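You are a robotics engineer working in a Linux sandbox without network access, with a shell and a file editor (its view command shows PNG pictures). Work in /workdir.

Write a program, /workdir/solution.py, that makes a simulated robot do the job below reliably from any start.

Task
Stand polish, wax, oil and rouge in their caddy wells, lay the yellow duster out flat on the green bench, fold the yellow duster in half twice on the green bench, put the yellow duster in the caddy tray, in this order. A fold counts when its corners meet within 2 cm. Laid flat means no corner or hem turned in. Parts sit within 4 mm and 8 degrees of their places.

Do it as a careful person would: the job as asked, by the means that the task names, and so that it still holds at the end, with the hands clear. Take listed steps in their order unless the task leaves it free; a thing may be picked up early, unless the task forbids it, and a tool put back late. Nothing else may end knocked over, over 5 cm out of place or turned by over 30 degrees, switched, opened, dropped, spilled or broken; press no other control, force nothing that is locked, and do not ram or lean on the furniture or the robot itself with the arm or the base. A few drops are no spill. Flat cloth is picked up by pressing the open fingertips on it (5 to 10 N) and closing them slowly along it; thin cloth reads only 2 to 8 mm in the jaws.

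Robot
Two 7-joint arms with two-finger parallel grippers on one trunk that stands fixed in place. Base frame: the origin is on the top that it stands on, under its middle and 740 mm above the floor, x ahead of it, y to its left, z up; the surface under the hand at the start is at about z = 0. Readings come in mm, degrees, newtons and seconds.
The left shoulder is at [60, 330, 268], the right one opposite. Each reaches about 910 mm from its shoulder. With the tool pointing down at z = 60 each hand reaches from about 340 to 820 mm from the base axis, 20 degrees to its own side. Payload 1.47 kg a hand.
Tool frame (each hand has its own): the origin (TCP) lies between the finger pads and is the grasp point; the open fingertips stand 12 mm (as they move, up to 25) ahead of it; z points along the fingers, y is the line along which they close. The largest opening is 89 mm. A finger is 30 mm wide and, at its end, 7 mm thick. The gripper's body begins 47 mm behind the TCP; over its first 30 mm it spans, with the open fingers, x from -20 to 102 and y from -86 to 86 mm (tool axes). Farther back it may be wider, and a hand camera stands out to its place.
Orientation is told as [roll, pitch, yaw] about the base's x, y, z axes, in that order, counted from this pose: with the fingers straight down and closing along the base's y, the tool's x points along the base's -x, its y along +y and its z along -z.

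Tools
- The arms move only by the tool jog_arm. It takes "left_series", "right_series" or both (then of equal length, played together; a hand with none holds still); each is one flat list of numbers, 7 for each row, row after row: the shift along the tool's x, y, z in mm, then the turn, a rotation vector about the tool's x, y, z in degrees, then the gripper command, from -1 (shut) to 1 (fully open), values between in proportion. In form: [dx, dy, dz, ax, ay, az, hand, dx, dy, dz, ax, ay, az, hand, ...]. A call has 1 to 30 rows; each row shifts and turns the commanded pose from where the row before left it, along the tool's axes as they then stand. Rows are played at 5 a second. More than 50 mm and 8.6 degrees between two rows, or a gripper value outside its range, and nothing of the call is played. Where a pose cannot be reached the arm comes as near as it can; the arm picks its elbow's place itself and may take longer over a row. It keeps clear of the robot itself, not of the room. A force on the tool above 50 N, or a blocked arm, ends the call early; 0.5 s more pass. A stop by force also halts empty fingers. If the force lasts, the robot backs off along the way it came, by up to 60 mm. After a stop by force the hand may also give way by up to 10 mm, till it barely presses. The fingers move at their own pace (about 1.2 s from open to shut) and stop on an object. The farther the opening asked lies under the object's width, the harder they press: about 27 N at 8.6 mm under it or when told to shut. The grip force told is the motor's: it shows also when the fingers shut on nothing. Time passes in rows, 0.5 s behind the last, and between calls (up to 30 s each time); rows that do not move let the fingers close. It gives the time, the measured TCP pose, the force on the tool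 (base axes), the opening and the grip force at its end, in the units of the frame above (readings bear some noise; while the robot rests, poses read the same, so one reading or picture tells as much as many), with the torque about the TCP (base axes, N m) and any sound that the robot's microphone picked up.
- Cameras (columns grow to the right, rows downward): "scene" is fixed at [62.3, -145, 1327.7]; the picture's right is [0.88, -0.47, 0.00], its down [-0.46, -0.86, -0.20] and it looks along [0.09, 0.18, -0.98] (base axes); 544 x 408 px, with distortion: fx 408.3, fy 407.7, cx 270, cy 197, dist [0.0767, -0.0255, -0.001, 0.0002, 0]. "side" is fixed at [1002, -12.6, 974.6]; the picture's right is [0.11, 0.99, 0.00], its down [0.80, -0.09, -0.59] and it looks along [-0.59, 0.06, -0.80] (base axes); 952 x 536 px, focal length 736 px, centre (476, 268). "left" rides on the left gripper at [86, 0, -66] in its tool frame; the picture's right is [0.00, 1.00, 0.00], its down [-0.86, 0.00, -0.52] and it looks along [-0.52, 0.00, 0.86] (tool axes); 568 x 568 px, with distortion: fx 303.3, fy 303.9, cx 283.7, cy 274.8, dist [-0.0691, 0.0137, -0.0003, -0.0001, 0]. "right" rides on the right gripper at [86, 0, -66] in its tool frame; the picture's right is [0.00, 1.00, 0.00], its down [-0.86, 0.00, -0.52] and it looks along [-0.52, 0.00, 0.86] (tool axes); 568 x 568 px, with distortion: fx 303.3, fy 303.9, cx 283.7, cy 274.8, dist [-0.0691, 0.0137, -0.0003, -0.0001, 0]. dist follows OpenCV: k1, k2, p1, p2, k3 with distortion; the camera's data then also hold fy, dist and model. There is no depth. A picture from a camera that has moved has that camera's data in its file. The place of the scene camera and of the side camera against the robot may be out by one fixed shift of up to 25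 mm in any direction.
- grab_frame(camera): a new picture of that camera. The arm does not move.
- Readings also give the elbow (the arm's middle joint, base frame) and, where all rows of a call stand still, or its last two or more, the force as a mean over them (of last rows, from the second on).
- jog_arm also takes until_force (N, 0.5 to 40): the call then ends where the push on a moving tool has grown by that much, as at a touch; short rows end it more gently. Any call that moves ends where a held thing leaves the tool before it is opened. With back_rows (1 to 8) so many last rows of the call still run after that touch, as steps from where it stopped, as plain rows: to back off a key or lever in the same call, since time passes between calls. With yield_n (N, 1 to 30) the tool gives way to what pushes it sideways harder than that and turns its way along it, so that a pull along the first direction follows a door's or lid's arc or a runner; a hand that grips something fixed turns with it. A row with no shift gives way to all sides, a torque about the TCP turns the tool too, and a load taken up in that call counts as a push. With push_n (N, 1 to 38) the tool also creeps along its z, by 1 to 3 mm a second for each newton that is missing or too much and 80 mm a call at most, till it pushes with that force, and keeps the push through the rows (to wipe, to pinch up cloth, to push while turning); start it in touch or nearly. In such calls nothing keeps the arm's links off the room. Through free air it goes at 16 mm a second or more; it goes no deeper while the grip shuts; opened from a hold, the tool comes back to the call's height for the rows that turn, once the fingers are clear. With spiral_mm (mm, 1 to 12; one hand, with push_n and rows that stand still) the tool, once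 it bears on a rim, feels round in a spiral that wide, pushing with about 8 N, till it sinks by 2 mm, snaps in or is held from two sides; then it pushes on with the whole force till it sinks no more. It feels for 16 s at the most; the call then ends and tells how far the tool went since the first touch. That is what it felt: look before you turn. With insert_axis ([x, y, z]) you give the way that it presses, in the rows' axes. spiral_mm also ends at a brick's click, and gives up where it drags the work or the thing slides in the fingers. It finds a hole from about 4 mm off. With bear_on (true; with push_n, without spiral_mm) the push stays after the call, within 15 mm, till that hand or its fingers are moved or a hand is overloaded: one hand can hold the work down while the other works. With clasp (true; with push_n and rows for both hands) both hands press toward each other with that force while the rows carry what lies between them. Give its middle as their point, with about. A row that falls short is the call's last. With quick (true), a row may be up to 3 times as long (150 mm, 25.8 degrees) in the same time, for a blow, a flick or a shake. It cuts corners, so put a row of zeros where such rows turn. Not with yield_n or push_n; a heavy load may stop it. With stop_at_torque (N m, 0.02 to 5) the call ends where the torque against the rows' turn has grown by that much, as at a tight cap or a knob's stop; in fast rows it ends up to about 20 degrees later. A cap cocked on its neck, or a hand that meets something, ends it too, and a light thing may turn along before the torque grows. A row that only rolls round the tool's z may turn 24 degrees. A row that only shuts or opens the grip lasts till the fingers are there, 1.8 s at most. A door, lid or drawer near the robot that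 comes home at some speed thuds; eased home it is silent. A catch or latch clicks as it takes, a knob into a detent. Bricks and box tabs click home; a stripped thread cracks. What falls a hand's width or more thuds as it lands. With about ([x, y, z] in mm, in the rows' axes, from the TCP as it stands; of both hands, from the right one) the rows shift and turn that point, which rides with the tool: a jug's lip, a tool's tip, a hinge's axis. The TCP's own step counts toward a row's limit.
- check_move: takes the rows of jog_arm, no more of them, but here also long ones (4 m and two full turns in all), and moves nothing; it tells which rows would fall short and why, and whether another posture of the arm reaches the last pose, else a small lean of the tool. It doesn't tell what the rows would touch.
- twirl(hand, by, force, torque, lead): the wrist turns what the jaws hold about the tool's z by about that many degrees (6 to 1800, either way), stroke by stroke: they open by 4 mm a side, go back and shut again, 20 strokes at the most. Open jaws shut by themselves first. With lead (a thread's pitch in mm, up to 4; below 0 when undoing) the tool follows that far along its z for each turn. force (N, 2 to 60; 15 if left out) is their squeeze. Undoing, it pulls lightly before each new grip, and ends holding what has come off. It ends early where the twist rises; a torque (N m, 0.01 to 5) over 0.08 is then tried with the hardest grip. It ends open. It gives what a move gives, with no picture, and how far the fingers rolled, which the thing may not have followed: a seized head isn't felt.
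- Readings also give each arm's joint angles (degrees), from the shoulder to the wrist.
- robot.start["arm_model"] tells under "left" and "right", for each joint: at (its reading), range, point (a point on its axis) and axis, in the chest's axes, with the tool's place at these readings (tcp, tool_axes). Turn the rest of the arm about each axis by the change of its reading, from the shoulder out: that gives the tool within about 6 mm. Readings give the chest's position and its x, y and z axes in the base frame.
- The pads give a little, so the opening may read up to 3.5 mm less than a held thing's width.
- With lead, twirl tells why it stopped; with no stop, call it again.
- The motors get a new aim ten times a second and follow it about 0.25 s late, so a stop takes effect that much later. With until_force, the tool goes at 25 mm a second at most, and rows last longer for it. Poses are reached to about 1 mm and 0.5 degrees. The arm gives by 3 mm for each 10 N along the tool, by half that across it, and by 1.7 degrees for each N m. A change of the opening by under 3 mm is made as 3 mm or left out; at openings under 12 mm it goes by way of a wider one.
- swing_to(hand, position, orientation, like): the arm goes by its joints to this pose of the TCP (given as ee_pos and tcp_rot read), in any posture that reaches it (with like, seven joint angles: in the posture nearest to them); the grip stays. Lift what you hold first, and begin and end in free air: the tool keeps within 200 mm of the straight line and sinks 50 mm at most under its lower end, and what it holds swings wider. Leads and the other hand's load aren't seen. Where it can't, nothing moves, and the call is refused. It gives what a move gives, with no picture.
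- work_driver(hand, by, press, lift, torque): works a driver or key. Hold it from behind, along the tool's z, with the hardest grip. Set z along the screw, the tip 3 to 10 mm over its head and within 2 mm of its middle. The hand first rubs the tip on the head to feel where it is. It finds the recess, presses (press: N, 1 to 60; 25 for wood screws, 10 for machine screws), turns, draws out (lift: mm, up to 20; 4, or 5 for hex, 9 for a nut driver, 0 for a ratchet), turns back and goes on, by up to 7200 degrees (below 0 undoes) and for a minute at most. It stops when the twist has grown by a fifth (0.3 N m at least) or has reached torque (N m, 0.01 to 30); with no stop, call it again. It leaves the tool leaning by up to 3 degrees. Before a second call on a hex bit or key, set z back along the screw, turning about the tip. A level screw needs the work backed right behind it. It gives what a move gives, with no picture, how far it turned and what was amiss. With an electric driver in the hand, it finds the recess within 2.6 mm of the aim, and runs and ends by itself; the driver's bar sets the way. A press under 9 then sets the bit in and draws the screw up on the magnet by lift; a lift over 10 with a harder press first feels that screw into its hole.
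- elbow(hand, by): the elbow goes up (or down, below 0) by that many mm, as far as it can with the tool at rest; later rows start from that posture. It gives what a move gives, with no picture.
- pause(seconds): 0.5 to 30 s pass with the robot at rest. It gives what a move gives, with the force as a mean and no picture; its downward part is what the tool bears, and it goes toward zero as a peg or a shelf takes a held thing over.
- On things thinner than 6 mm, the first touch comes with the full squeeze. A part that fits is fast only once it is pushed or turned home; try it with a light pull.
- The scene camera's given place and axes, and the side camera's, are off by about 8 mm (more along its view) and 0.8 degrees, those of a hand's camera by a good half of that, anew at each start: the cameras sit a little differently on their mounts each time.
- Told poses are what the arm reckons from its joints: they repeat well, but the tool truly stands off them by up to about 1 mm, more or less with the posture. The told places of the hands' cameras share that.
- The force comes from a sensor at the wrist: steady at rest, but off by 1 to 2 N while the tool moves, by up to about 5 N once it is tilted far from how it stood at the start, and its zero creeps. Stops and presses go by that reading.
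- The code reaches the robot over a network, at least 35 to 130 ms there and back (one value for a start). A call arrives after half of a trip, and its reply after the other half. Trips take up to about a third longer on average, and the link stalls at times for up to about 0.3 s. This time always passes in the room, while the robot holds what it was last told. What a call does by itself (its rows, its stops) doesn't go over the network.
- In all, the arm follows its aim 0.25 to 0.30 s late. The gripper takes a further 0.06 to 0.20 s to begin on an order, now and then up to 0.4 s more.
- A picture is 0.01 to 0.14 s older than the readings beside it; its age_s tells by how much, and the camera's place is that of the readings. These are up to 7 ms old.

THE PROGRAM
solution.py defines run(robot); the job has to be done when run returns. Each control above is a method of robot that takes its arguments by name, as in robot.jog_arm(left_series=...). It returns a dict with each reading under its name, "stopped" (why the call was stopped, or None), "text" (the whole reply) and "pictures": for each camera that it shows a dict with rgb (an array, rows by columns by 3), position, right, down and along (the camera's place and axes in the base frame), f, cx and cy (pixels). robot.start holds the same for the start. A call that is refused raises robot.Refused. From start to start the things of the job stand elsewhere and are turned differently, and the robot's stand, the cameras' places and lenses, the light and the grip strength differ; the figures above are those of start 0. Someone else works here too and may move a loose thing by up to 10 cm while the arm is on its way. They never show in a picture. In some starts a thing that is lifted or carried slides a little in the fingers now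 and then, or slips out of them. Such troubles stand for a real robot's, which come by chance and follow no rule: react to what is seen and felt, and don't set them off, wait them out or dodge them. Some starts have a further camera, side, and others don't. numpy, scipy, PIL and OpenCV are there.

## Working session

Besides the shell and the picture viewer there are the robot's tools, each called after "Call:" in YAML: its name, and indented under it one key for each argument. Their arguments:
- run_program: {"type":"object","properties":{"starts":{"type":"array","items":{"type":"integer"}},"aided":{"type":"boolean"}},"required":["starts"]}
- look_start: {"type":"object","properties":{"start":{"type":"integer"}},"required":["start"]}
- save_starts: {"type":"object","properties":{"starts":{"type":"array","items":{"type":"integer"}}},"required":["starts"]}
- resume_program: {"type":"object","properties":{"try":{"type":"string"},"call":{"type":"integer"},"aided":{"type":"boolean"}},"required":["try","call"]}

Start 0 reads:
t: 0.0
left_ee_pos: [386.1, 254.3, 333.4]
left_tcp_rot: [0.0, -0.1, 0.0]
left_wrist_force: [0.0, 0.0, 0.0]
left_wrist_torque: [0.0, 0.0, 0.0]
left_opening: 88.7
left_finger_force: 0.1
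left_joint angles: [81.9, -47.5, -44.6, 123.8, -31.4, 93.4, -133.9]
left_elbow: [69.9, 524.0, 493.0]
right_ee_pos: [380.2, -93.6, 329.4]
right_tcp_rot: [0.0, 0.0, 0.0]
right_wrist_force: [0.0, 0.0, 0.0]
right_wrist_torque: [0.0, 0.0, 0.0]
right_opening: 88.7
right_finger_force: 0.0
right_joint angles: [48.3, -16.0, -10.2, 116.5, -2.9, 79.3, -140.9]
right_elbow: [46.0, -359.1, 563.9]
chest position: [-0.1, -0.0, 268.1]
chest axes: [[1.0, -0.0002, 0.0], [0.0002, 1.0, 0.0], [0.0, 0.0, 1.0]]
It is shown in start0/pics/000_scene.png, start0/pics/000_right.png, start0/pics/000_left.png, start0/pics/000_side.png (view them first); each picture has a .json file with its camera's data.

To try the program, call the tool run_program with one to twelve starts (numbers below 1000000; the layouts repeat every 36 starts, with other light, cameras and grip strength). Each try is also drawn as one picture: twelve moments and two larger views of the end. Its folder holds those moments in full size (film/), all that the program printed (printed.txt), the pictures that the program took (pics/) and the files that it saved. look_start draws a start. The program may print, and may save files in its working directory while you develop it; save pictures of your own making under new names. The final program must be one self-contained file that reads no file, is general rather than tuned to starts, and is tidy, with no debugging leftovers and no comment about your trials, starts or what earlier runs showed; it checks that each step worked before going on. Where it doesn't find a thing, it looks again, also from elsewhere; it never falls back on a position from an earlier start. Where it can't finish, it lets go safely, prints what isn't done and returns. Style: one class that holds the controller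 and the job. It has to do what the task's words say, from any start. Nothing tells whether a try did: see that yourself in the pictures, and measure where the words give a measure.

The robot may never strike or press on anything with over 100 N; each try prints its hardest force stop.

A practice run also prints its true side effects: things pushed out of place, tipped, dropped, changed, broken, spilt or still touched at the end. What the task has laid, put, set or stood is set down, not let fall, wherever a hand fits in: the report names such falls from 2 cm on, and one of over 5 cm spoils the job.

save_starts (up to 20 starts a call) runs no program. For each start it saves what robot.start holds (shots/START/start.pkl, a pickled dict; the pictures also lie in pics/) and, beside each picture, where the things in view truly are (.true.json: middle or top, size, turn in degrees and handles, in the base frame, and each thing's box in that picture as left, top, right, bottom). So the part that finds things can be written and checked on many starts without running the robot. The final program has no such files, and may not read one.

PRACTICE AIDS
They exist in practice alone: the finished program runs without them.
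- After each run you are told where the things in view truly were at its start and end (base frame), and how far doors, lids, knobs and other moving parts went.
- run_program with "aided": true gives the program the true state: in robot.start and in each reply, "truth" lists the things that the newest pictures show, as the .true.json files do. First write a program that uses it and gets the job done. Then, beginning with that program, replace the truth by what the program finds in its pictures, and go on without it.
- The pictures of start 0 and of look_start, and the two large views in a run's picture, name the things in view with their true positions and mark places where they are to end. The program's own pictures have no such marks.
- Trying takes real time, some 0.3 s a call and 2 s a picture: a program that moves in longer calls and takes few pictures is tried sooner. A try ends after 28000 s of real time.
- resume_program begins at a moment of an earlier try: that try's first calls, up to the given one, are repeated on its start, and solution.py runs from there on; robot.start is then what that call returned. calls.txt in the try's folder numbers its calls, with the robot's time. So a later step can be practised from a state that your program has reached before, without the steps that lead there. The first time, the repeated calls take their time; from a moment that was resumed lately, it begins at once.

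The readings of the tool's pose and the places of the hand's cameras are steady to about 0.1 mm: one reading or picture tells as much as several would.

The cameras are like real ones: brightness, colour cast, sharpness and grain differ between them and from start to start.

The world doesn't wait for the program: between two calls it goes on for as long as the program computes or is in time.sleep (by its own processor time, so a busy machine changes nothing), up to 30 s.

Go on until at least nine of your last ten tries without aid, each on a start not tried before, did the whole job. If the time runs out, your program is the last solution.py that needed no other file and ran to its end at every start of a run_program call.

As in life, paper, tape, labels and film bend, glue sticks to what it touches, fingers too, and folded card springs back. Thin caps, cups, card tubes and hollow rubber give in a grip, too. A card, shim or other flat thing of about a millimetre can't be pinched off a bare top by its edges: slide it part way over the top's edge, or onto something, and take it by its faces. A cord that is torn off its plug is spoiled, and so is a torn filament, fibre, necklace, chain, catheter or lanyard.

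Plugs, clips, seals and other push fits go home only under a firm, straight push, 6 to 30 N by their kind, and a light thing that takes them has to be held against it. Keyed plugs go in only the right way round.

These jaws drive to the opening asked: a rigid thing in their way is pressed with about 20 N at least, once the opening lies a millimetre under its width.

```bash
cd /workdir; ls -laR . | head -50; nproc; free -g; python3 -c "import numpy, scipy, cv2, PIL; print(numpy.__version__, scipy.__version__, cv2.__version__, PIL.__version__)"; python3 --version; pip list 2>/dev/null
```

```text
.:
total 16
drwxr-xr-x  4 agent agent 4096 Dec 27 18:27 .
drwxr-xr-x 22 root  root  4096 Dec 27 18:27 ..
drwxr-xr-x  2 agent agent 4096 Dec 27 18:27 pics
drwxr-xr-x  3 agent agent 4096 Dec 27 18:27 start0

./pics:
total 8
drwxr-xr-x 2 agent agent 4096 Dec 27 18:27 .
drwxr-xr-x 4 agent agent 4096 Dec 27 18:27 ..

./start0:
total 12
drwxr-xr-x 3 agent agent 4096 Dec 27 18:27 .
drwxr-xr-x 4 agent agent 4096 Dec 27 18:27 ..
drwxr-xr-x 2 agent agent 4096 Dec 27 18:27 pics

./start0/pics:
total 1772
drwxr-xr-x 2 agent agent   4096 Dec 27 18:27 .
drwxr-xr-x 3 agent agent   4096 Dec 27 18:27 ..
-rw-r--r-- 1 agent agent    268 Jan  1  1970 000_left.json
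-rw-r--r-- 1 agent agent 443473 Jan  1  1970 000_left.png
-rw-r--r-- 1 agent agent    271 Jan  1  1970 000_right.json
-rw-r--r-- 1 agent agent 351201 Jan  1  1970 000_right.png
-rw-r--r-- 1 agent agent    273 Jan  1  1970 000_scene.json
-rw-r--r-- 1 agent agent 315091 Jan  1  1970 000_scene.png
-rw-r--r-- 1 agent agent    191 Jan  1  1970 000_side.json
-rw-r--r-- 1 agent agent 674550 Jan  1  1970 000_side.png
2
               total        used        free      shared  buff/cache   available
Mem:               3           0           3           0           0           3
Swap:              0           0           0
2.3.5 1.16.1 4.12.0 12.3.0
Python 3.13.15
```

View /workdir/start0/pics/000_scene.png

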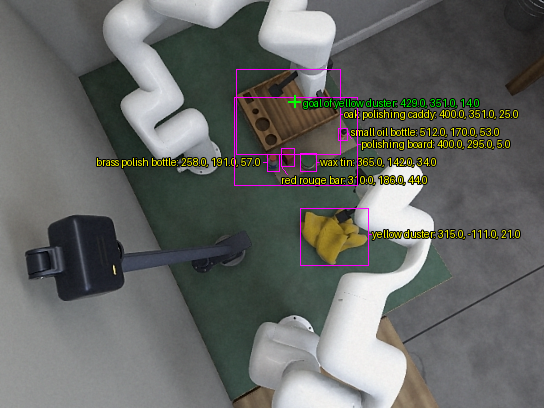

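View /workdir/start0/pics/000_side.png

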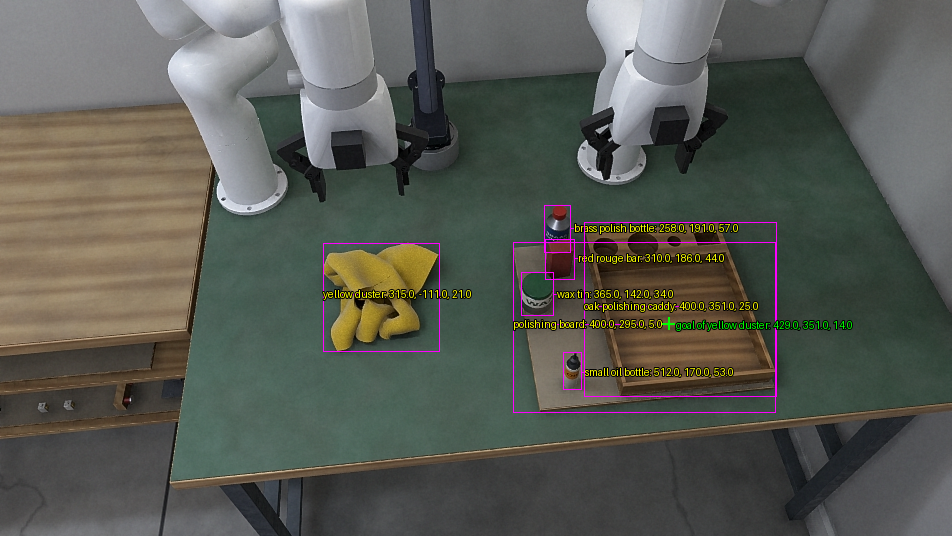

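View /workdir/start0/pics/000_left.png

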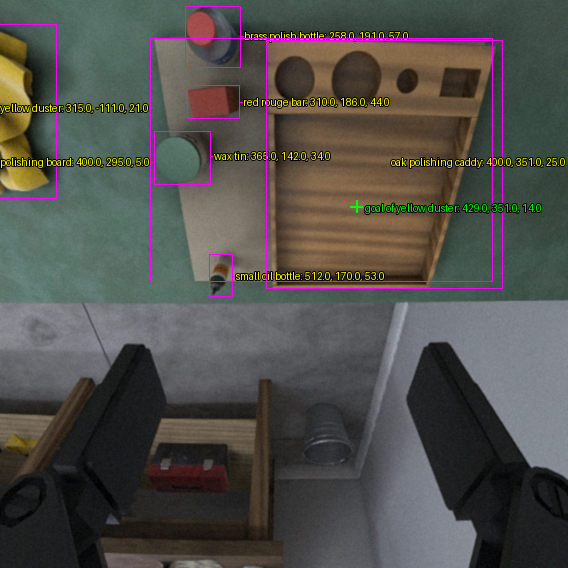

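View /workdir/start0/pics/000_right.png

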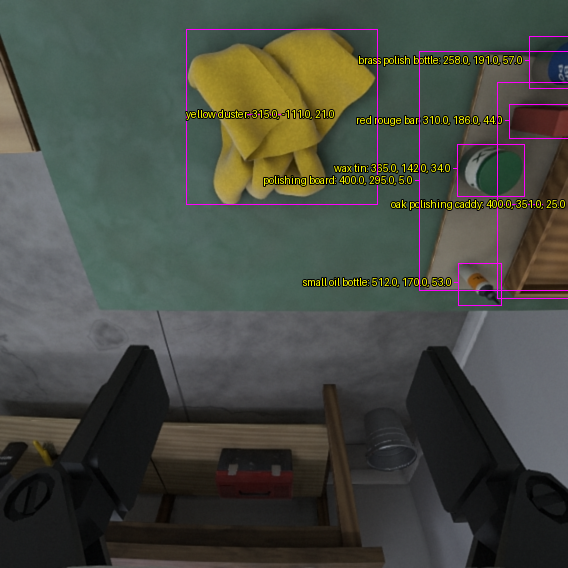

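Call:
save_starts:
  starts: [0,1,2,3,4,5,6,7,8,9,10,11,12,13,14,15,16,17,18,19]

```text
shots/0: start.pkl, pics/000_scene.true.json, pics/000_right.true.json, pics/000_left.true.json, pics/000_side.true.json
shots/1: start.pkl, pics/000_scene.true.json, pics/000_right.true.json, pics/000_left.true.json, pics/000_side.true.json
shots/2: start.pkl, pics/000_scene.true.json, pics/000_right.true.json, pics/000_left.true.json, pics/000_side.true.json
shots/3: start.pkl, pics/000_scene.true.json, pics/000_right.true.json, pics/000_left.true.json, pics/000_side.true.json
shots/4: start.pkl, pics/000_scene.true.json, pics/000_right.true.json, pics/000_left.true.json, pics/000_side.true.json
shots/5: start.pkl, pics/000_scene.true.json, pics/000_right.true.json, pics/000_left.true.json, pics/000_side.true.json
shots/6: start.pkl, pics/000_scene.true.json, pics/000_right.true.json, pics/000_left.true.json, pics/000_side.true.json
shots/7: start.pkl, pics/000_scene.true.json, pics/000_right.true.json, pics/000_left.true.json, pics/000_side.true.json
shots/8: start.pkl, pics/000_scene.true.json, pics/000_right.true.json, pics/000_left.true.json, pics/000_side.true.json
shots/9: start.pkl, pics/000_scene.true.json, pics/000_right.true.json, pics/000_left.true.json, pics/000_side.true.json
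shots/10: start.pkl, pics/000_scene.true.json, pics/000_right.true.json, pics/000_left.true.json, pics/000_side.true.json
shots/11: start.pkl, pics/000_scene.true.json, pics/000_right.true.json, pics/000_left.true.json, pics/000_side.true.json
shots/12: start.pkl, pics/000_scene.true.json, pics/000_right.true.json, pics/000_left.true.json, pics/000_side.true.json
shots/13: start.pkl, pics/000_scene.true.json, pics/000_right.true.json, pics/000_left.true.json, pics/000_side.true.json
shots/14: start.pkl, pics/000_scene.true.json, pics/000_right.true.json, pics/000_left.true.json, pics/000_side.true.json
shots/15: start.pkl, pics/000_scene.true.json, pics/000_right.true.json, pics/000_left.true.json, pics/000_side.true.json
shots/16: start.pkl, pics/000_scene.true.json, pics/000_right.true.json, pics/000_left.true.json, pics/000_side.true.json
shots/17: start.pkl, pics/000_scene.true.json, pics/000_right.true.json, pics/000_left.true.json, pics/000_side.true.json
shots/18: start.pkl, pics/000_scene.true.json, pics/000_right.true.json, pics/000_left.true.json, pics/000_side.true.json
shots/19: start.pkl, pics/000_scene.true.json, pics/000_right.true.json, pics/000_left.true.json, pics/000_side.true.json
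```

```bash
cd /workdir; cat start0/pics/*.json; ls -R shots | head -40
```

```text
{"position": [300.1, 254.0, 400.0], "right": [0.0002, 1.0, 0.0001], "down": [0.8554, -0.0002, 0.518], "along": [0.518, -0.0, -0.8554], "f": 303.3, "cx": 283.7, "cy": 274.8, "fy": 303.9, "dist": [-0.0691, 0.0137, -0.0003, -0.0001, 0], "model": "radial", "age_s": 0.131}{"position": [294.2, -94.7, 396.4], "right": [0.0014, 1.0, -0.0], "down": [0.8563, -0.0012, 0.5165], "along": [0.5165, -0.0007, -0.8563], "f": 303.3, "cx": 283.7, "cy": 274.8, "fy": 303.9, "dist": [-0.0691, 0.0137, -0.0003, -0.0001, 0], "model": "radial", "age_s": 0.138}{"position": [62.3, -145.0, 1327.7], "right": [0.8813, -0.4725, 0.0], "down": [-0.463, -0.8636, -0.1998], "along": [0.0944, 0.1761, -0.9798], "f": 408.3, "cx": 270.0, "cy": 197.0, "fy": 407.7, "dist": [0.0767, -0.0255, -0.001, 0.0002, 0], "model": "radial", "age_s": 0.118}{"position": [1002.0, -12.6, 974.6], "right": [0.1067, 0.9943, 0.0], "down": [0.8, -0.0859, -0.5938], "along": [-0.5904, 0.0634, -0.8046], "f": 736.3, "cx": 476.0, "cy": 268.0, "age_s": 0.14}shots:
0
1
10
11
12
13
14
15
16
17
18
19
2
3
4
5
6
7
8
9

shots/0:
pics
start.pkl

shots/0/pics:
000_left.json
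000_left.png
000_left.true.json
000_right.json
000_right.png
000_right.true.json
000_scene.json
000_scene.png
000_scene.true.json
000_side.json
000_side.png
000_side.true.json
```

Call:
save_starts:
  starts: [20,21,22,23,24,25,26,27,28,29,30,31,32,33,34,35]

```text
shots/20: start.pkl, pics/000_scene.true.json, pics/000_right.true.json, pics/000_left.true.json, pics/000_side.true.json
shots/21: start.pkl, pics/000_scene.true.json, pics/000_right.true.json, pics/000_left.true.json, pics/000_side.true.json
shots/22: start.pkl, pics/000_scene.true.json, pics/000_right.true.json, pics/000_left.true.json, pics/000_side.true.json
shots/23: start.pkl, pics/000_scene.true.json, pics/000_right.true.json, pics/000_left.true.json, pics/000_side.true.json
shots/24: start.pkl, pics/000_scene.true.json, pics/000_right.true.json, pics/000_left.true.json, pics/000_side.true.json
shots/25: start.pkl, pics/000_scene.true.json, pics/000_right.true.json, pics/000_left.true.json, pics/000_side.true.json
shots/26: start.pkl, pics/000_scene.true.json, pics/000_right.true.json, pics/000_left.true.json, pics/000_side.true.json
shots/27: start.pkl, pics/000_scene.true.json, pics/000_right.true.json, pics/000_left.true.json, pics/000_side.true.json
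shots/28: start.pkl, pics/000_scene.true.json, pics/000_right.true.json, pics/000_left.true.json, pics/000_side.true.json
shots/29: start.pkl, pics/000_scene.true.json, pics/000_right.true.json, pics/000_left.true.json, pics/000_side.true.json
shots/30: start.pkl, pics/000_scene.true.json, pics/000_right.true.json, pics/000_left.true.json, pics/000_side.true.json
shots/31: start.pkl, pics/000_scene.true.json, pics/000_right.true.json, pics/000_left.true.json, pics/000_side.true.json
shots/32: start.pkl, pics/000_scene.true.json, pics/000_right.true.json, pics/000_left.true.json, pics/000_side.true.json
shots/33: start.pkl, pics/000_scene.true.json, pics/000_right.true.json, pics/000_left.true.json, pics/000_side.true.json
shots/34: start.pkl, pics/000_scene.true.json, pics/000_right.true.json, pics/000_left.true.json, pics/000_side.true.json
shots/35: start.pkl, pics/000_scene.true.json, pics/000_right.true.json, pics/000_left.true.json, pics/000_side.true.json
```

```bash
cd /workdir; cat shots/0/pics/000_side.true.json; echo; python3 -c "
import pickle,numpy as np
d=pickle.load(open('shots/0/start.pkl','rb'))
for k,v in d.items():
    if k=='pictures':
        for c,p in v.items(): print(c,{a:(b if a!='rgb' else b.shape) for a,b in p.items()})
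    else: print(k,repr(v))
"
```

```text
{"time_s": 0.0, "things": [{"name": "small oil bottle", "centre": [512.0, 170.0, 53.0], "size": [20.0, 20.0, 88.0], "yaw": 90.0, "tilt": 0, "foot_top_z": [9.0, 97.0], "box": [563, 352, 581, 389]}, {"name": "brass polish bottle", "centre": [258.0, 191.0, 57.0], "size": [38.0, 38.0, 95.0], "yaw": 72.0, "tilt": 0, "foot_top_z": [9.0, 104.0], "box": [544, 205, 570, 252]}, {"name": "wax tin", "centre": [365.0, 142.0, 34.0], "size": [48.0, 48.0, 50.0], "yaw": -80.0, "tilt": 0, "foot_top_z": [9.0, 59.0], "box": [521, 272, 553, 315]}, {"name": "red rouge bar", "centre": [310.0, 186.0, 44.0], "size": [36.0, 24.0, 70.0], "yaw": 95.0, "tilt": 0, "foot_top_z": [9.0, 79.0], "box": [545, 239, 574, 279]}, {"name": "yellow duster", "centre": [315.0, -111.0, 21.0], "corners": [[417.0, -174.0, 5.0], [396.0, -47.0, 10.0], [249.0, -23.0, 2.0], [271.0, -191.0, 17.0]], "top_z": 62.0, "own_corners": [[371.0, -63.0, 1.0], [417.0, -174.0, 5.0], [308.0, -81.0, 41.0], [298.0, -28.0, 12.0]], "lies_open": 0.22, "box": [323, 243, 439, 351]}, {"name": "green bench", "top": [200.0, 195.0, 0.0], "size": [1190.0, 790.0], "yaw": -90.0}, {"name": "caddy tray", "top": [429.0, 351.0, 14.0], "size": [210.0, 212.0], "yaw": 90.0}, {"name": "oak polishing caddy", "centre": [400.0, 351.0, 25.0], "size": [224.0, 284.0, 32.0], "yaw": 90.0, "tilt": 0, "foot_top_z": [9.0, 41.0], "box": [584, 222, 776, 396]}, {"name": "polishing board", "centre": [400.0, 295.0, 5.0], "size": [350.0, 300.0, 9.0], "yaw": 90.0, "tilt": 0, "foot_top_z": [0.0, 9.0], "box": [513, 242, 775, 412]}]}
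stopped None
text 't: 0.0\nleft_ee_pos: [386.1, 254.3, 333.4]\nleft_tcp_rot: [0.0, -0.1, 0.0]\nleft_wrist_force: [0.0, 0.0, 0.0]\nleft_wrist_torque: [0.0, 0.0, 0.0]\nleft_opening: 88.7\nleft_finger_force: 0.1\nleft_joint angles: [81.9, -47.5, -44.6, 123.8, -31.4, 93.4, -133.9]\nleft_elbow: [69.9, 524.0, 493.0]\nright_ee_pos: [380.2, -93.6, 329.4]\nright_tcp_rot: [0.0, 0.0, 0.0]\nright_wrist_force: [0.0, 0.0, 0.0]\nright_wrist_torque: [0.0, 0.0, 0.0]\nright_opening: 88.7\nright_finger_force: 0.0\nright_joint angles: [48.3, -16.0, -10.2, 116.5, -2.9, 79.3, -140.9]\nright_elbow: [46.0, -359.1, 563.9]\nchest position: [-0.1, -0.0, 268.1]\nchest axes: [[1.0, -0.0002, 0.0], [0.0002, 1.0, 0.0], [0.0, 0.0, 1.0]]'
t 0.0
left_ee_pos [386.1, 254.3, 333.4]
left_tcp_rot [0.0, -0.1, 0.0]
left_wrist_force [0.0, 0.0, 0.0]
left_wrist_torque [0.0, 0.0, 0.0]
left_opening 88.7
left_finger_force 0.1
left_joint angles [81.9, -47.5, -44.6, 123.8, -31.4, 93.4, -133.9]
left_elbow [69.9, 524.0, 493.0]
right_ee_pos [380.2, -93.6, 329.4]
right_tcp_rot [0.0, 0.0, 0.0]
right_wrist_force [0.0, 0.0, 0.0]
right_wrist_torque [0.0, 0.0, 0.0]
right_opening 88.7
right_finger_force 0.0
right_joint angles [48.3, -16.0, -10.2, 116.5, -2.9, 79.3, -140.9]
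right_elbow [46.0, -359.1, 563.9]
chest position [-0.1, -0.0, 268.1]
chest axes [[1.0, -0.0002, 0.0], [0.0002, 1.0, 0.0], [0.0, 0.0, 1.0]]
scene {'position': array([  62.3, -145. , 1327.7]), 'right': array([ 0.8813, -0.4725,  0.    ]), 'down': array([-0.463 , -0.8636, -0.1998]), 'along': array([ 0.0944,  0.1761, -0.9798]), 'f': 408.3, 'cx': 270.0, 'cy': 197.0, 'fy': 407.7, 'dist': array([ 0.0767, -0.0255, -0.001 ,  0.0002,  0.    ]), 'model': 'radial', 'age_s': 0.118, 'rgb': (408, 544, 3)}
right {'position': array([294.2, -94.7, 396.4]), 'right': array([ 0.0014,  1.    , -0.    ]), 'down': array([ 0.8563, -0.0012,  0.5165]), 'along': array([ 5.165e-01, -7.000e-04, -8.563e-01]), 'f': 303.3, 'cx': 283.7, 'cy': 274.8, 'fy': 303.9, 'dist': array([-0.0691,  0.0137, -0.0003, -0.0001,  0.    ]), 'model': 'radial', 'age_s': 0.138, 'rgb': (568, 568, 3)}
left {'position': array([300.1, 254. , 400. ]), 'right': array([2.e-04, 1.e+00, 1.e-04]), 'down': array([ 8.554e-01, -2.000e-04,  5.180e-01]), 'along': array([ 0.518 , -0.    , -0.8554]), 'f': 303.3, 'cx': 283.7, 'cy': 274.8, 'fy': 303.9, 'dist': array([-0.0691,  0.0137, -0.0003, -0.0001,  0.    ]), 'model': 'radial', 'age_s': 0.131, 'rgb': (568, 568, 3)}
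side {'position': array([1002. ,  -12.6,  974.6]), 'right': array([0.1067, 0.9943, 0.    ]), 'down': array([ 0.8   , -0.0859, -0.5938]), 'along': array([-0.5904,  0.0634, -0.8046]), 'f': 736.3, 'cx': 476.0, 'cy': 268.0, 'age_s': 0.14, 'rgb': (536, 952, 3)}
arm_model {'left': {'at': [81.87, -47.53, -44.64, 123.78, -31.38, 93.44, -133.9], 'range': [[-175.0, 175.0], [-116.0, 118.0], [-175.0, 175.0], [-3.0, 181.0], [-175.0, 175.0], [-95.0, 178.0], [-175.0, 175.0]], 'point': [[60.0, 330.0, 0.0], [60.0, 330.0, 0.0], [29.4, 544.0, 197.9], [69.5, 524.2, 225.4], [332.9, 308.9, 312.4], [332.9, 308.9, 312.4], [385.8, 254.2, 215.5]], 'axis': [[0.0, 0.0, -1.0], [0.9899, 0.1415, 0.0], [0.1044, -0.7302, -0.6752], [0.6373, 0.5703, -0.5183], [-0.6926, 0.7187, -0.0609], [0.72, 0.694, 0.0017], [-0.0019, -0.0006, 1.0]], 'slides': [False, False, False, False, False, False, False], 'tcp': [386.1, 254.3, 65.7], 'tool_axes': [[-1.0, -0.0008, -0.0019], [-0.0008, 1.0, 0.0006], [0.0019, 0.0006, -1.0]]}, 'right': {'at': [48.33, -16.0, -10.22, 116.5, -2.86, 79.27, -140.93], 'range': [[-175.0, 175.0], [-116.0, 118.0], [-175.0, 175.0], [-3.0, 181.0], [-175.0, 175.0], [-95.0, 178.0], [-175.0, 175.0]], 'point': [[60.0, -330.0, 0.0], [60.0, -330.0, 0.0], [6.3, -390.3, 281.7], [46.3, -359.4, 295.9], [321.3, -141.4, 308.2], [321.3, -141.4, 308.2], [380.4, -93.6, 211.2]], 'axis': [[0.0, 0.0, 1.0], [-0.747, 0.6648, 0.0], [-0.1833, -0.2059, 0.9613], [-0.6217, 0.7817, 0.0489], [0.7632, 0.6187, -0.1862], [-0.6297, 0.7768, 0.0], [0.0001, 0.0, -1.0]], 'slides': [False, False, False, False, False, False, False], 'tcp': [380.4, -93.6, 61.4], 'tool_axes': [[-1.0, 0.0006, -0.0001], [0.0006, 1.0, 0.0], [0.0001, 0.0, -1.0]]}}
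```

```bash
cd /workdir; mkdir -p dev viz; cat > dev/common.py <<'E'
import pickle, json, glob, os, numpy as np, cv2
from PIL import Image
def start(i): return pickle.load(open(f'/workdir/shots/{i}/start.pkl','rb'))
def truth(i):
    T={}
    for f in glob.glob(f'/workdir/shots/{i}/pics/*.true.json'):
        for t in json.load(open(f))['things']: T[t['name']]=t
    return T
def sheet(ims,cols,path,scale=1.0):
    ims=[cv2.resize(i,None,fx=scale,fy=scale,interpolation=cv2.INTER_AREA if scale<1 else cv2.INTER_CUBIC) for i in ims]
    h=max(i.shape[0] for i in ims); w=max(i.shape[1] for i in ims)
    rows=(len(ims)+cols-1)//cols
    S=np.zeros((rows*h,cols*w,3),np.uint8)
    for k,i in enumerate(ims):
        if i.ndim==2: i=np.dstack([i]*3)
        S[k//cols*h:k//cols*h+i.shape[0],k%cols*w:k%cols*w+i.shape[1]]=i
    Image.fromarray(S).save(path)
E
cat > dev/a.py <<'E'
from common import *
for i in range(36):
    d=start(i);T=truth(i)
    print(i,list(d['pictures']),d['left_ee_pos'],d['right_ee_pos'],d['chest position'],d['chest axes'][0])
    for n,t in sorted(T.items()):
        if 'own_corners' in t: print('   ',n,t['centre'],t['own_corners'],t['top_z'],t['lies_open'])
        else: print('   ',n,t.get('centre',t.get('top')),t['size'],t['yaw'])
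E
cd dev; python3 a.py | head -130
```

```text
0 ['scene', 'right', 'left', 'side'] [386.1, 254.3, 333.4] [380.2, -93.6, 329.4] [-0.1, -0.0, 268.1] [1.0, -0.0002, 0.0]
    brass polish bottle [258.0, 191.0, 57.0] [38.0, 38.0, 95.0] 72.0
    caddy tray [429.0, 351.0, 14.0] [210.0, 212.0] 90.0
    green bench [200.0, 195.0, 0.0] [1190.0, 790.0] -90.0
    oak polishing caddy [400.0, 351.0, 25.0] [224.0, 284.0, 32.0] 90.0
    polishing board [400.0, 295.0, 5.0] [350.0, 300.0, 9.0] 90.0
    red rouge bar [310.0, 186.0, 44.0] [36.0, 24.0, 70.0] 95.0
    small oil bottle [512.0, 170.0, 53.0] [20.0, 20.0, 88.0] 90.0
    wax tin [365.0, 142.0, 34.0] [48.0, 48.0, 50.0] -80.0
    yellow duster [315.0, -111.0, 21.0] [[371.0, -63.0, 1.0], [417.0, -174.0, 5.0], [308.0, -81.0, 41.0], [298.0, -28.0, 12.0]] 62.0 0.22
1 ['scene', 'right', 'left', 'side'] [390.8, 248.1, 286.7] [449.0, -113.6, 279.5] [0.1, -0.1, 267.8] [1.0, -0.0002, 0.0]
    brass polish bottle [189.0, 266.0, 19.0] [38.0, 38.0, 95.0] -92.0
    caddy tray [429.0, 351.0, 14.0] [210.0, 212.0] 90.0
    green bench [200.0, 195.0, 0.0] [1190.0, 790.0] -90.0
    oak polishing caddy [400.0, 351.0, 25.0] [224.0, 284.0, 32.0] 90.0
    polishing board [400.0, 295.0, 5.0] [350.0, 300.0, 9.0] 90.0
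    red rouge bar [347.0, 201.0, 44.0] [36.0, 24.0, 70.0] 137.0
    small oil bottle [512.0, 170.0, 53.0] [20.0, 20.0, 88.0] 90.0
    wax tin [370.0, 122.0, 34.0] [48.0, 48.0, 50.0] -56.0
    yellow duster [358.0, -112.0, 20.0] [[397.0, -68.0, 1.0], [484.0, -137.0, 1.0], [281.0, -73.0, 38.0], [268.0, -52.0, 1.0]] 67.0 0.22
2 ['scene', 'right', 'left', 'side'] [487.8, 387.0, 283.1] [386.0, -67.3, 353.0] [0.0, -0.2, 267.8] [1.0, 0.0, 0.0]
    brass polish bottle [265.0, 141.0, 57.0] [38.0, 38.0, 95.0] -102.0
    caddy tray [429.0, 351.0, 14.0] [210.0, 212.0] 90.0
    green bench [200.0, 195.0, 0.0] [1190.0, 790.0] -90.0
    oak polishing caddy [400.0, 351.0, 25.0] [224.0, 284.0, 32.0] 90.0
    polishing board [400.0, 295.0, 5.0] [350.0, 300.0, 9.0] 90.0
    red rouge bar [255.0, 199.0, 44.0] [36.0, 24.0, 70.0] -48.0
    small oil bottle [512.0, 170.0, 53.0] [20.0, 20.0, 88.0] 90.0
    wax tin [391.0, 175.0, 34.0] [48.0, 48.0, 50.0] 163.0
    yellow duster [359.0, -45.0, 24.0] [[392.0, 4.0, 1.0], [470.0, -76.0, 1.0], [328.0, -20.0, 64.0], [330.0, 35.0, 1.0]] 76.0 0.21
3 ['scene', 'right', 'left', 'side'] [380.1, 263.8, 293.3] [386.2, -67.1, 359.8] [0.1, -0.0, 268.0] [1.0, -0.0002, 0.0]
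    brass polish bottle [352.0, 49.0, 19.0] [38.0, 38.0, 95.0] 4.0
    caddy tray [429.0, 351.0, 14.0] [210.0, 212.0] 90.0
    green bench [200.0, 195.0, 0.0] [1190.0, 790.0] -90.0
    oak polishing caddy [400.0, 351.0, 25.0] [224.0, 284.0, 32.0] 90.0
    polishing board [400.0, 295.0, 5.0] [350.0, 300.0, 9.0] 90.0
    red rouge bar [411.0, 173.0, 44.0] [36.0, 24.0, 70.0] 69.0
    small oil bottle [512.0, 170.0, 53.0] [20.0, 20.0, 88.0] 90.0
    wax tin [424.0, 106.0, 31.0] [48.0, 48.0, 50.0] 97.0
    yellow duster [410.0, -100.0, 23.0] [[452.0, -49.0, 1.0], [522.0, -132.0, 1.0], [368.0, -64.0, 40.0], [334.0, 2.0, 9.0]] 64.0 0.21
4 ['scene', 'right', 'left', 'side'] [364.0, 144.5, 360.4] [441.8, -137.4, 272.2] [0.1, 0.1, 268.1] [1.0, -0.0002, 0.0]
    brass polish bottle [266.0, 94.0, 57.0] [38.0, 38.0, 95.0] 83.0
    caddy tray [429.0, 301.0, 14.0] [210.0, 212.0] 90.0
    green bench [200.0, 145.0, 0.0] [1190.0, 790.0] -90.0
    oak polishing caddy [400.0, 301.0, 25.0] [224.0, 284.0, 32.0] 90.0
    polishing board [400.0, 245.0, 5.0] [350.0, 300.0, 9.0] 90.0
    red rouge bar [479.0, 12.0, 18.0] [36.0, 24.0, 70.0] -76.0
    small oil bottle [512.0, 120.0, 53.0] [20.0, 20.0, 88.0] 90.0
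    wax tin [366.0, 134.0, 34.0] [48.0, 48.0, 50.0] -148.0
    yellow duster [411.0, -175.0, 19.0] [[450.0, -113.0, 1.0], [518.0, -209.0, 3.0], [378.0, -132.0, 42.0], [318.0, -91.0, 1.0]] 52.0 0.22
5 ['scene', 'right', 'left', 'side'] [387.1, 319.6, 354.5] [455.6, -81.5, 271.6] [0.1, -0.1, 268.2] [1.0, -0.0002, 0.0]
    brass polish bottle [262.0, 148.0, 57.0] [38.0, 38.0, 95.0] -36.0
    caddy tray [429.0, 301.0, 14.0] [210.0, 212.0] 90.0
    green bench [200.0, 145.0, 0.0] [1190.0, 790.0] -90.0
    oak polishing caddy [400.0, 301.0, 25.0] [224.0, 284.0, 32.0] 90.0
    polishing board [400.0, 245.0, 5.0] [350.0, 300.0, 9.0] 90.0
    red rouge bar [456.0, 94.0, 44.0] [36.0, 24.0, 70.0] -45.0
    small oil bottle [512.0, 120.0, 53.0] [20.0, 20.0, 88.0] 90.0
    wax tin [363.0, 139.0, 34.0] [48.0, 48.0, 50.0] -15.0
    yellow duster [333.0, -62.0, 22.0] [[355.0, -3.0, 1.0], [451.0, -48.0, 1.0], [312.0, -40.0, 55.0], [294.0, -10.0, 5.0]] 61.0 0.21
6 ['scene', 'right', 'left', 'side'] [409.9, 376.9, 334.2] [461.6, -32.3, 276.2] [0.0, -0.0, 267.9] [1.0, 0.0, 0.0]
    brass polish bottle [381.0, 195.0, 57.0] [38.0, 38.0, 95.0] -48.0
    caddy tray [429.0, 351.0, 14.0] [210.0, 212.0] 90.0
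    green bench [200.0, 195.0, 0.0] [1190.0, 790.0] -90.0
    oak polishing caddy [400.0, 351.0, 25.0] [224.0, 284.0, 32.0] 90.0
    polishing board [400.0, 295.0, 5.0] [350.0, 300.0, 9.0] 90.0
    red rouge bar [472.0, 208.0, 44.0] [36.0, 24.0, 70.0] 90.0
    small oil bottle [512.0, 170.0, 53.0] [20.0, 20.0, 88.0] 90.0
    wax tin [366.0, 106.0, 31.0] [48.0, 48.0, 50.0] -33.0
    yellow duster [413.0, -51.0, 23.0] [[448.0, -5.0, 1.0], [516.0, -84.0, 2.0], [371.0, -19.0, 51.0], [370.0, 32.0, 1.0]] 67.0 0.2
7 ['scene', 'right', 'left', 'side'] [462.4, 445.4, 302.3] [390.8, -30.5, 277.5] [0.0, 0.0, 268.1] [1.0, -0.0002, 0.0]
    brass polish bottle [188.0, 167.0, 19.0] [38.0, 38.0, 95.0] 90.0
    caddy tray [429.0, 351.0, 14.0] [210.0, 212.0] 90.0
    green bench [200.0, 195.0, 0.0] [1190.0, 790.0] -90.0
    oak polishing caddy [400.0, 351.0, 25.0] [224.0, 284.0, 32.0] 90.0
    polishing board [400.0, 295.0, 5.0] [350.0, 300.0, 9.0] 90.0
    red rouge bar [557.0, 70.0, 12.0] [36.0, 24.0, 70.0] 16.0
    small oil bottle [512.0, 170.0, 53.0] [20.0, 20.0, 88.0] 90.0
    wax tin [393.0, 150.0, 34.0] [48.0, 48.0, 50.0] -91.0
    yellow duster [321.0, -2.0, 22.0] [[361.0, 69.0, 1.0], [436.0, -28.0, 1.0], [321.0, 25.0, 50.0], [280.0, 83.0, 1.0]] 59.0 0.22
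8 ['scene', 'right', 'left', 'side'] [407.5, 299.6, 324.6] [512.8, -24.7, 340.6] [-0.1, -0.1, 268.1] [1.0, 0.0, 0.0]
    brass polish bottle [288.0, 170.0, 57.0] [38.0, 38.0, 95.0] 90.0
    caddy tray [429.0, 351.0, 14.0] [210.0, 212.0] 90.0
    green bench [200.0, 195.0, 0.0] [1190.0, 790.0] -90.0
    oak polishing caddy [400.0, 351.0, 25.0] [224.0, 284.0, 32.0] 90.0
    polishing board [400.0, 295.0, 5.0] [350.0, 300.0, 9.0] 90.0
    red rouge bar [294.0, 67.0, 12.0] [36.0, 24.0, 70.0] -16.0
    small oil bottle [512.0, 170.0, 53.0] [20.0, 20.0, 88.0] 90.0
    wax tin [409.0, 178.0, 34.0] [48.0, 48.0, 50.0] 162.0
    yellow duster [372.0, -47.0, 23.0] [[414.0, 4.0, 1.0], [486.0, -80.0, 7.0], [365.0, -20.0, 62.0], [275.0, 13.0, 4.0]] 65.0 0.23
9 ['scene', 'right', 'left', 'side'] [374.2, 272.3, 305.7] [382.9, -82.3, 299.5] [0.0, 0.0, 267.9] [1.0, 0.0, 0.0]
    brass polish bottle [312.0, 166.0, 57.0] [38.0, 38.0, 95.0] 8.0
    caddy tray [429.0, 351.0, 14.0] [210.0, 212.0] 90.0
    green bench [200.0, 195.0, 0.0] [1190.0, 790.0] -90.0
    oak polishing caddy [400.0, 351.0, 25.0] [224.0, 284.0, 32.0] 90.0
    polishing board [400.0, 295.0, 5.0] [350.0, 300.0, 9.0] 90.0
    red rouge bar [471.0, 59.0, 18.0] [36.0, 24.0, 70.0] -5.0
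    small oil bottle [512.0, 170.0, 53.0] [20.0, 20.0, 88.0] 90.0
    wax tin [378.0, 155.0, 34.0] [48.0, 48.0, 50.0] -71.0
    yellow duster [329.0, -42.0, 20.0] [[359.0, 6.0, 1.0], [437.0, -60.0, 3.0], [260.0, -39.0, 41.0], [250.0, 32.0, 1.0]] 69.0 0.2
10 ['scene', 'right', 'left', 'side'] [369.2, 278.4, 359.9] [387.3, -59.0, 266.8] [0.2, -0.0, 268.2] [1.0, -0.0002, 0.0]
    brass polish bottle [333.0, 182.0, 57.0] [38.0, 38.0, 95.0] -152.0
    caddy tray [429.0, 351.0, 14.0] [210.0, 212.0] 90.0
    green bench [200.0, 195.0, 0.0] [1190.0, 790.0] -90.0
    oak polishing caddy [400.0, 351.0, 25.0] [224.0, 284.0, 32.0] 90.0
    polishing board [400.0, 295.0, 5.0] [350.0, 300.0, 9.0] 90.0
    red rouge bar [549.0, 156.0, 44.0] [36.0, 24.0, 70.0] 97.0
    small oil bottle [512.0, 170.0, 53.0] [20.0, 20.0, 88.0] 90.0
    wax tin [446.0, 186.0, 34.0] [48.0, 48.0, 50.0] 157.0
    yellow duster [425.0, -92.0, 20.0] [[469.0, -33.0, 1.0], [538.0, -111.0, 1.0], [407.0, -52.0, 45.0], [355.0, -10.0, 1.0]] 63.0 0.21
11 ['scene', 'right', 'left', 'side'] [389.7, 249.7, 359.8] [381.9, -87.1, 288.3] [0.0, 0.1, 268.0] [1.0, 0.0, 0.0]
    brass polish bottle [450.0, 175.0, 57.0] [38.0, 38.0, 95.0] 58.0
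    caddy tray [429.0, 351.0, 14.0] [210.0, 212.0] 90.0
    green bench [200.0, 195.0, 0.0] [1190.0, 790.0] -90.0
    oak polishing caddy [400.0, 351.0, 25.0] [224.0, 284.0, 32.0] 90.0
    polishing board [400.0, 295.0, 5.0] [350.0, 300.0, 9.0] 90.0
    red rouge bar [337.0, 64.0, 12.0] [36.0, 24.0, 70.0] -177.0
    small oil bottle [512.0, 170.0, 53.0] [20.0, 20.0, 88.0] 90.0
    wax tin [289.0, 186.0, 34.0] [48.0, 48.0, 50.0] 74.0
    yellow duster [321.0, -68.0, 22.0] [[356.0, -28.0, 1.0], [443.0, -89.0, 2.0], [274.0, -27.0, 47.0], [204.0, -7.0, 1.0]] 69.0 0.23
12 ['scene', 'right', 'left', 'side'] [472.6, 425.3, 288.7] [493.1, -6.6, 279.8] [0.1, 0.1, 268.1] [1.0, 0.0, 0.0]
    brass polish bottle [299.0, 186.0, 57.0] [38.0, 38.0, 95.0] -139.0
    caddy tray [429.0, 351.0, 14.0] [210.0, 212.0] 90.0
    green bench [200.0, 195.0, 0.0] [1190.0, 790.0] -90.0
    oak polishing caddy [400.0, 351.0, 25.0] [224.0, 284.0, 32.0] 90.0
    polishing board [400.0, 295.0, 5.0] [350.0, 300.0, 9.0] 90.0
    red rouge bar [483.0, 124.0, 44.0] [36.0, 24.0, 70.0] -130.0
    small oil bottle [512.0, 170.0, 53.0] [20.0, 20.0, 88.0] 90.0
    wax tin [377.0, 106.0, 31.0] [48.0, 48.0, 50.0] -169.0
    yellow duster [376.0, -21.0, 23.0] [[385.0, 35.0, 1.0], [482.0, 7.0, 1.0], [331.0, -12.0, 53.0], [269.0, 8.0, 1.0]] 61.0 0.21Traceback (most recent call last):
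  File "/workdir/dev/a.py", line 7, in <module>
    else: print('   ',n,t.get('centre',t.get('top')),t['size'],t['yaw'])
          ~~~~~^^^^^^^^^^^^^^^^^^^^^^^^^^^^^^^^^^^^^^^^^^^^^^^^^^^^^^^^^
BrokenPipeError: [Errno 32] Broken pipe
```

```bash
cd /workdir/dev; python3 -c "
from common import *
for c in ['scene']:
    ims=[]
    for i in range(36):
        im=start(i)['pictures'][c]['rgb'].copy(); cv2.putText(im,str(i),(5,25),0,0.9,(255,0,0),2); ims.append(im)
    sheet(ims[:12],4,'../viz/scene_a.png',0.9)
    sheet(ims[12:24],4,'../viz/scene_b.png',0.9)
    sheet(ims[24:],4,'../viz/scene_c.png',0.9)
"
```

```text
(no output)
```

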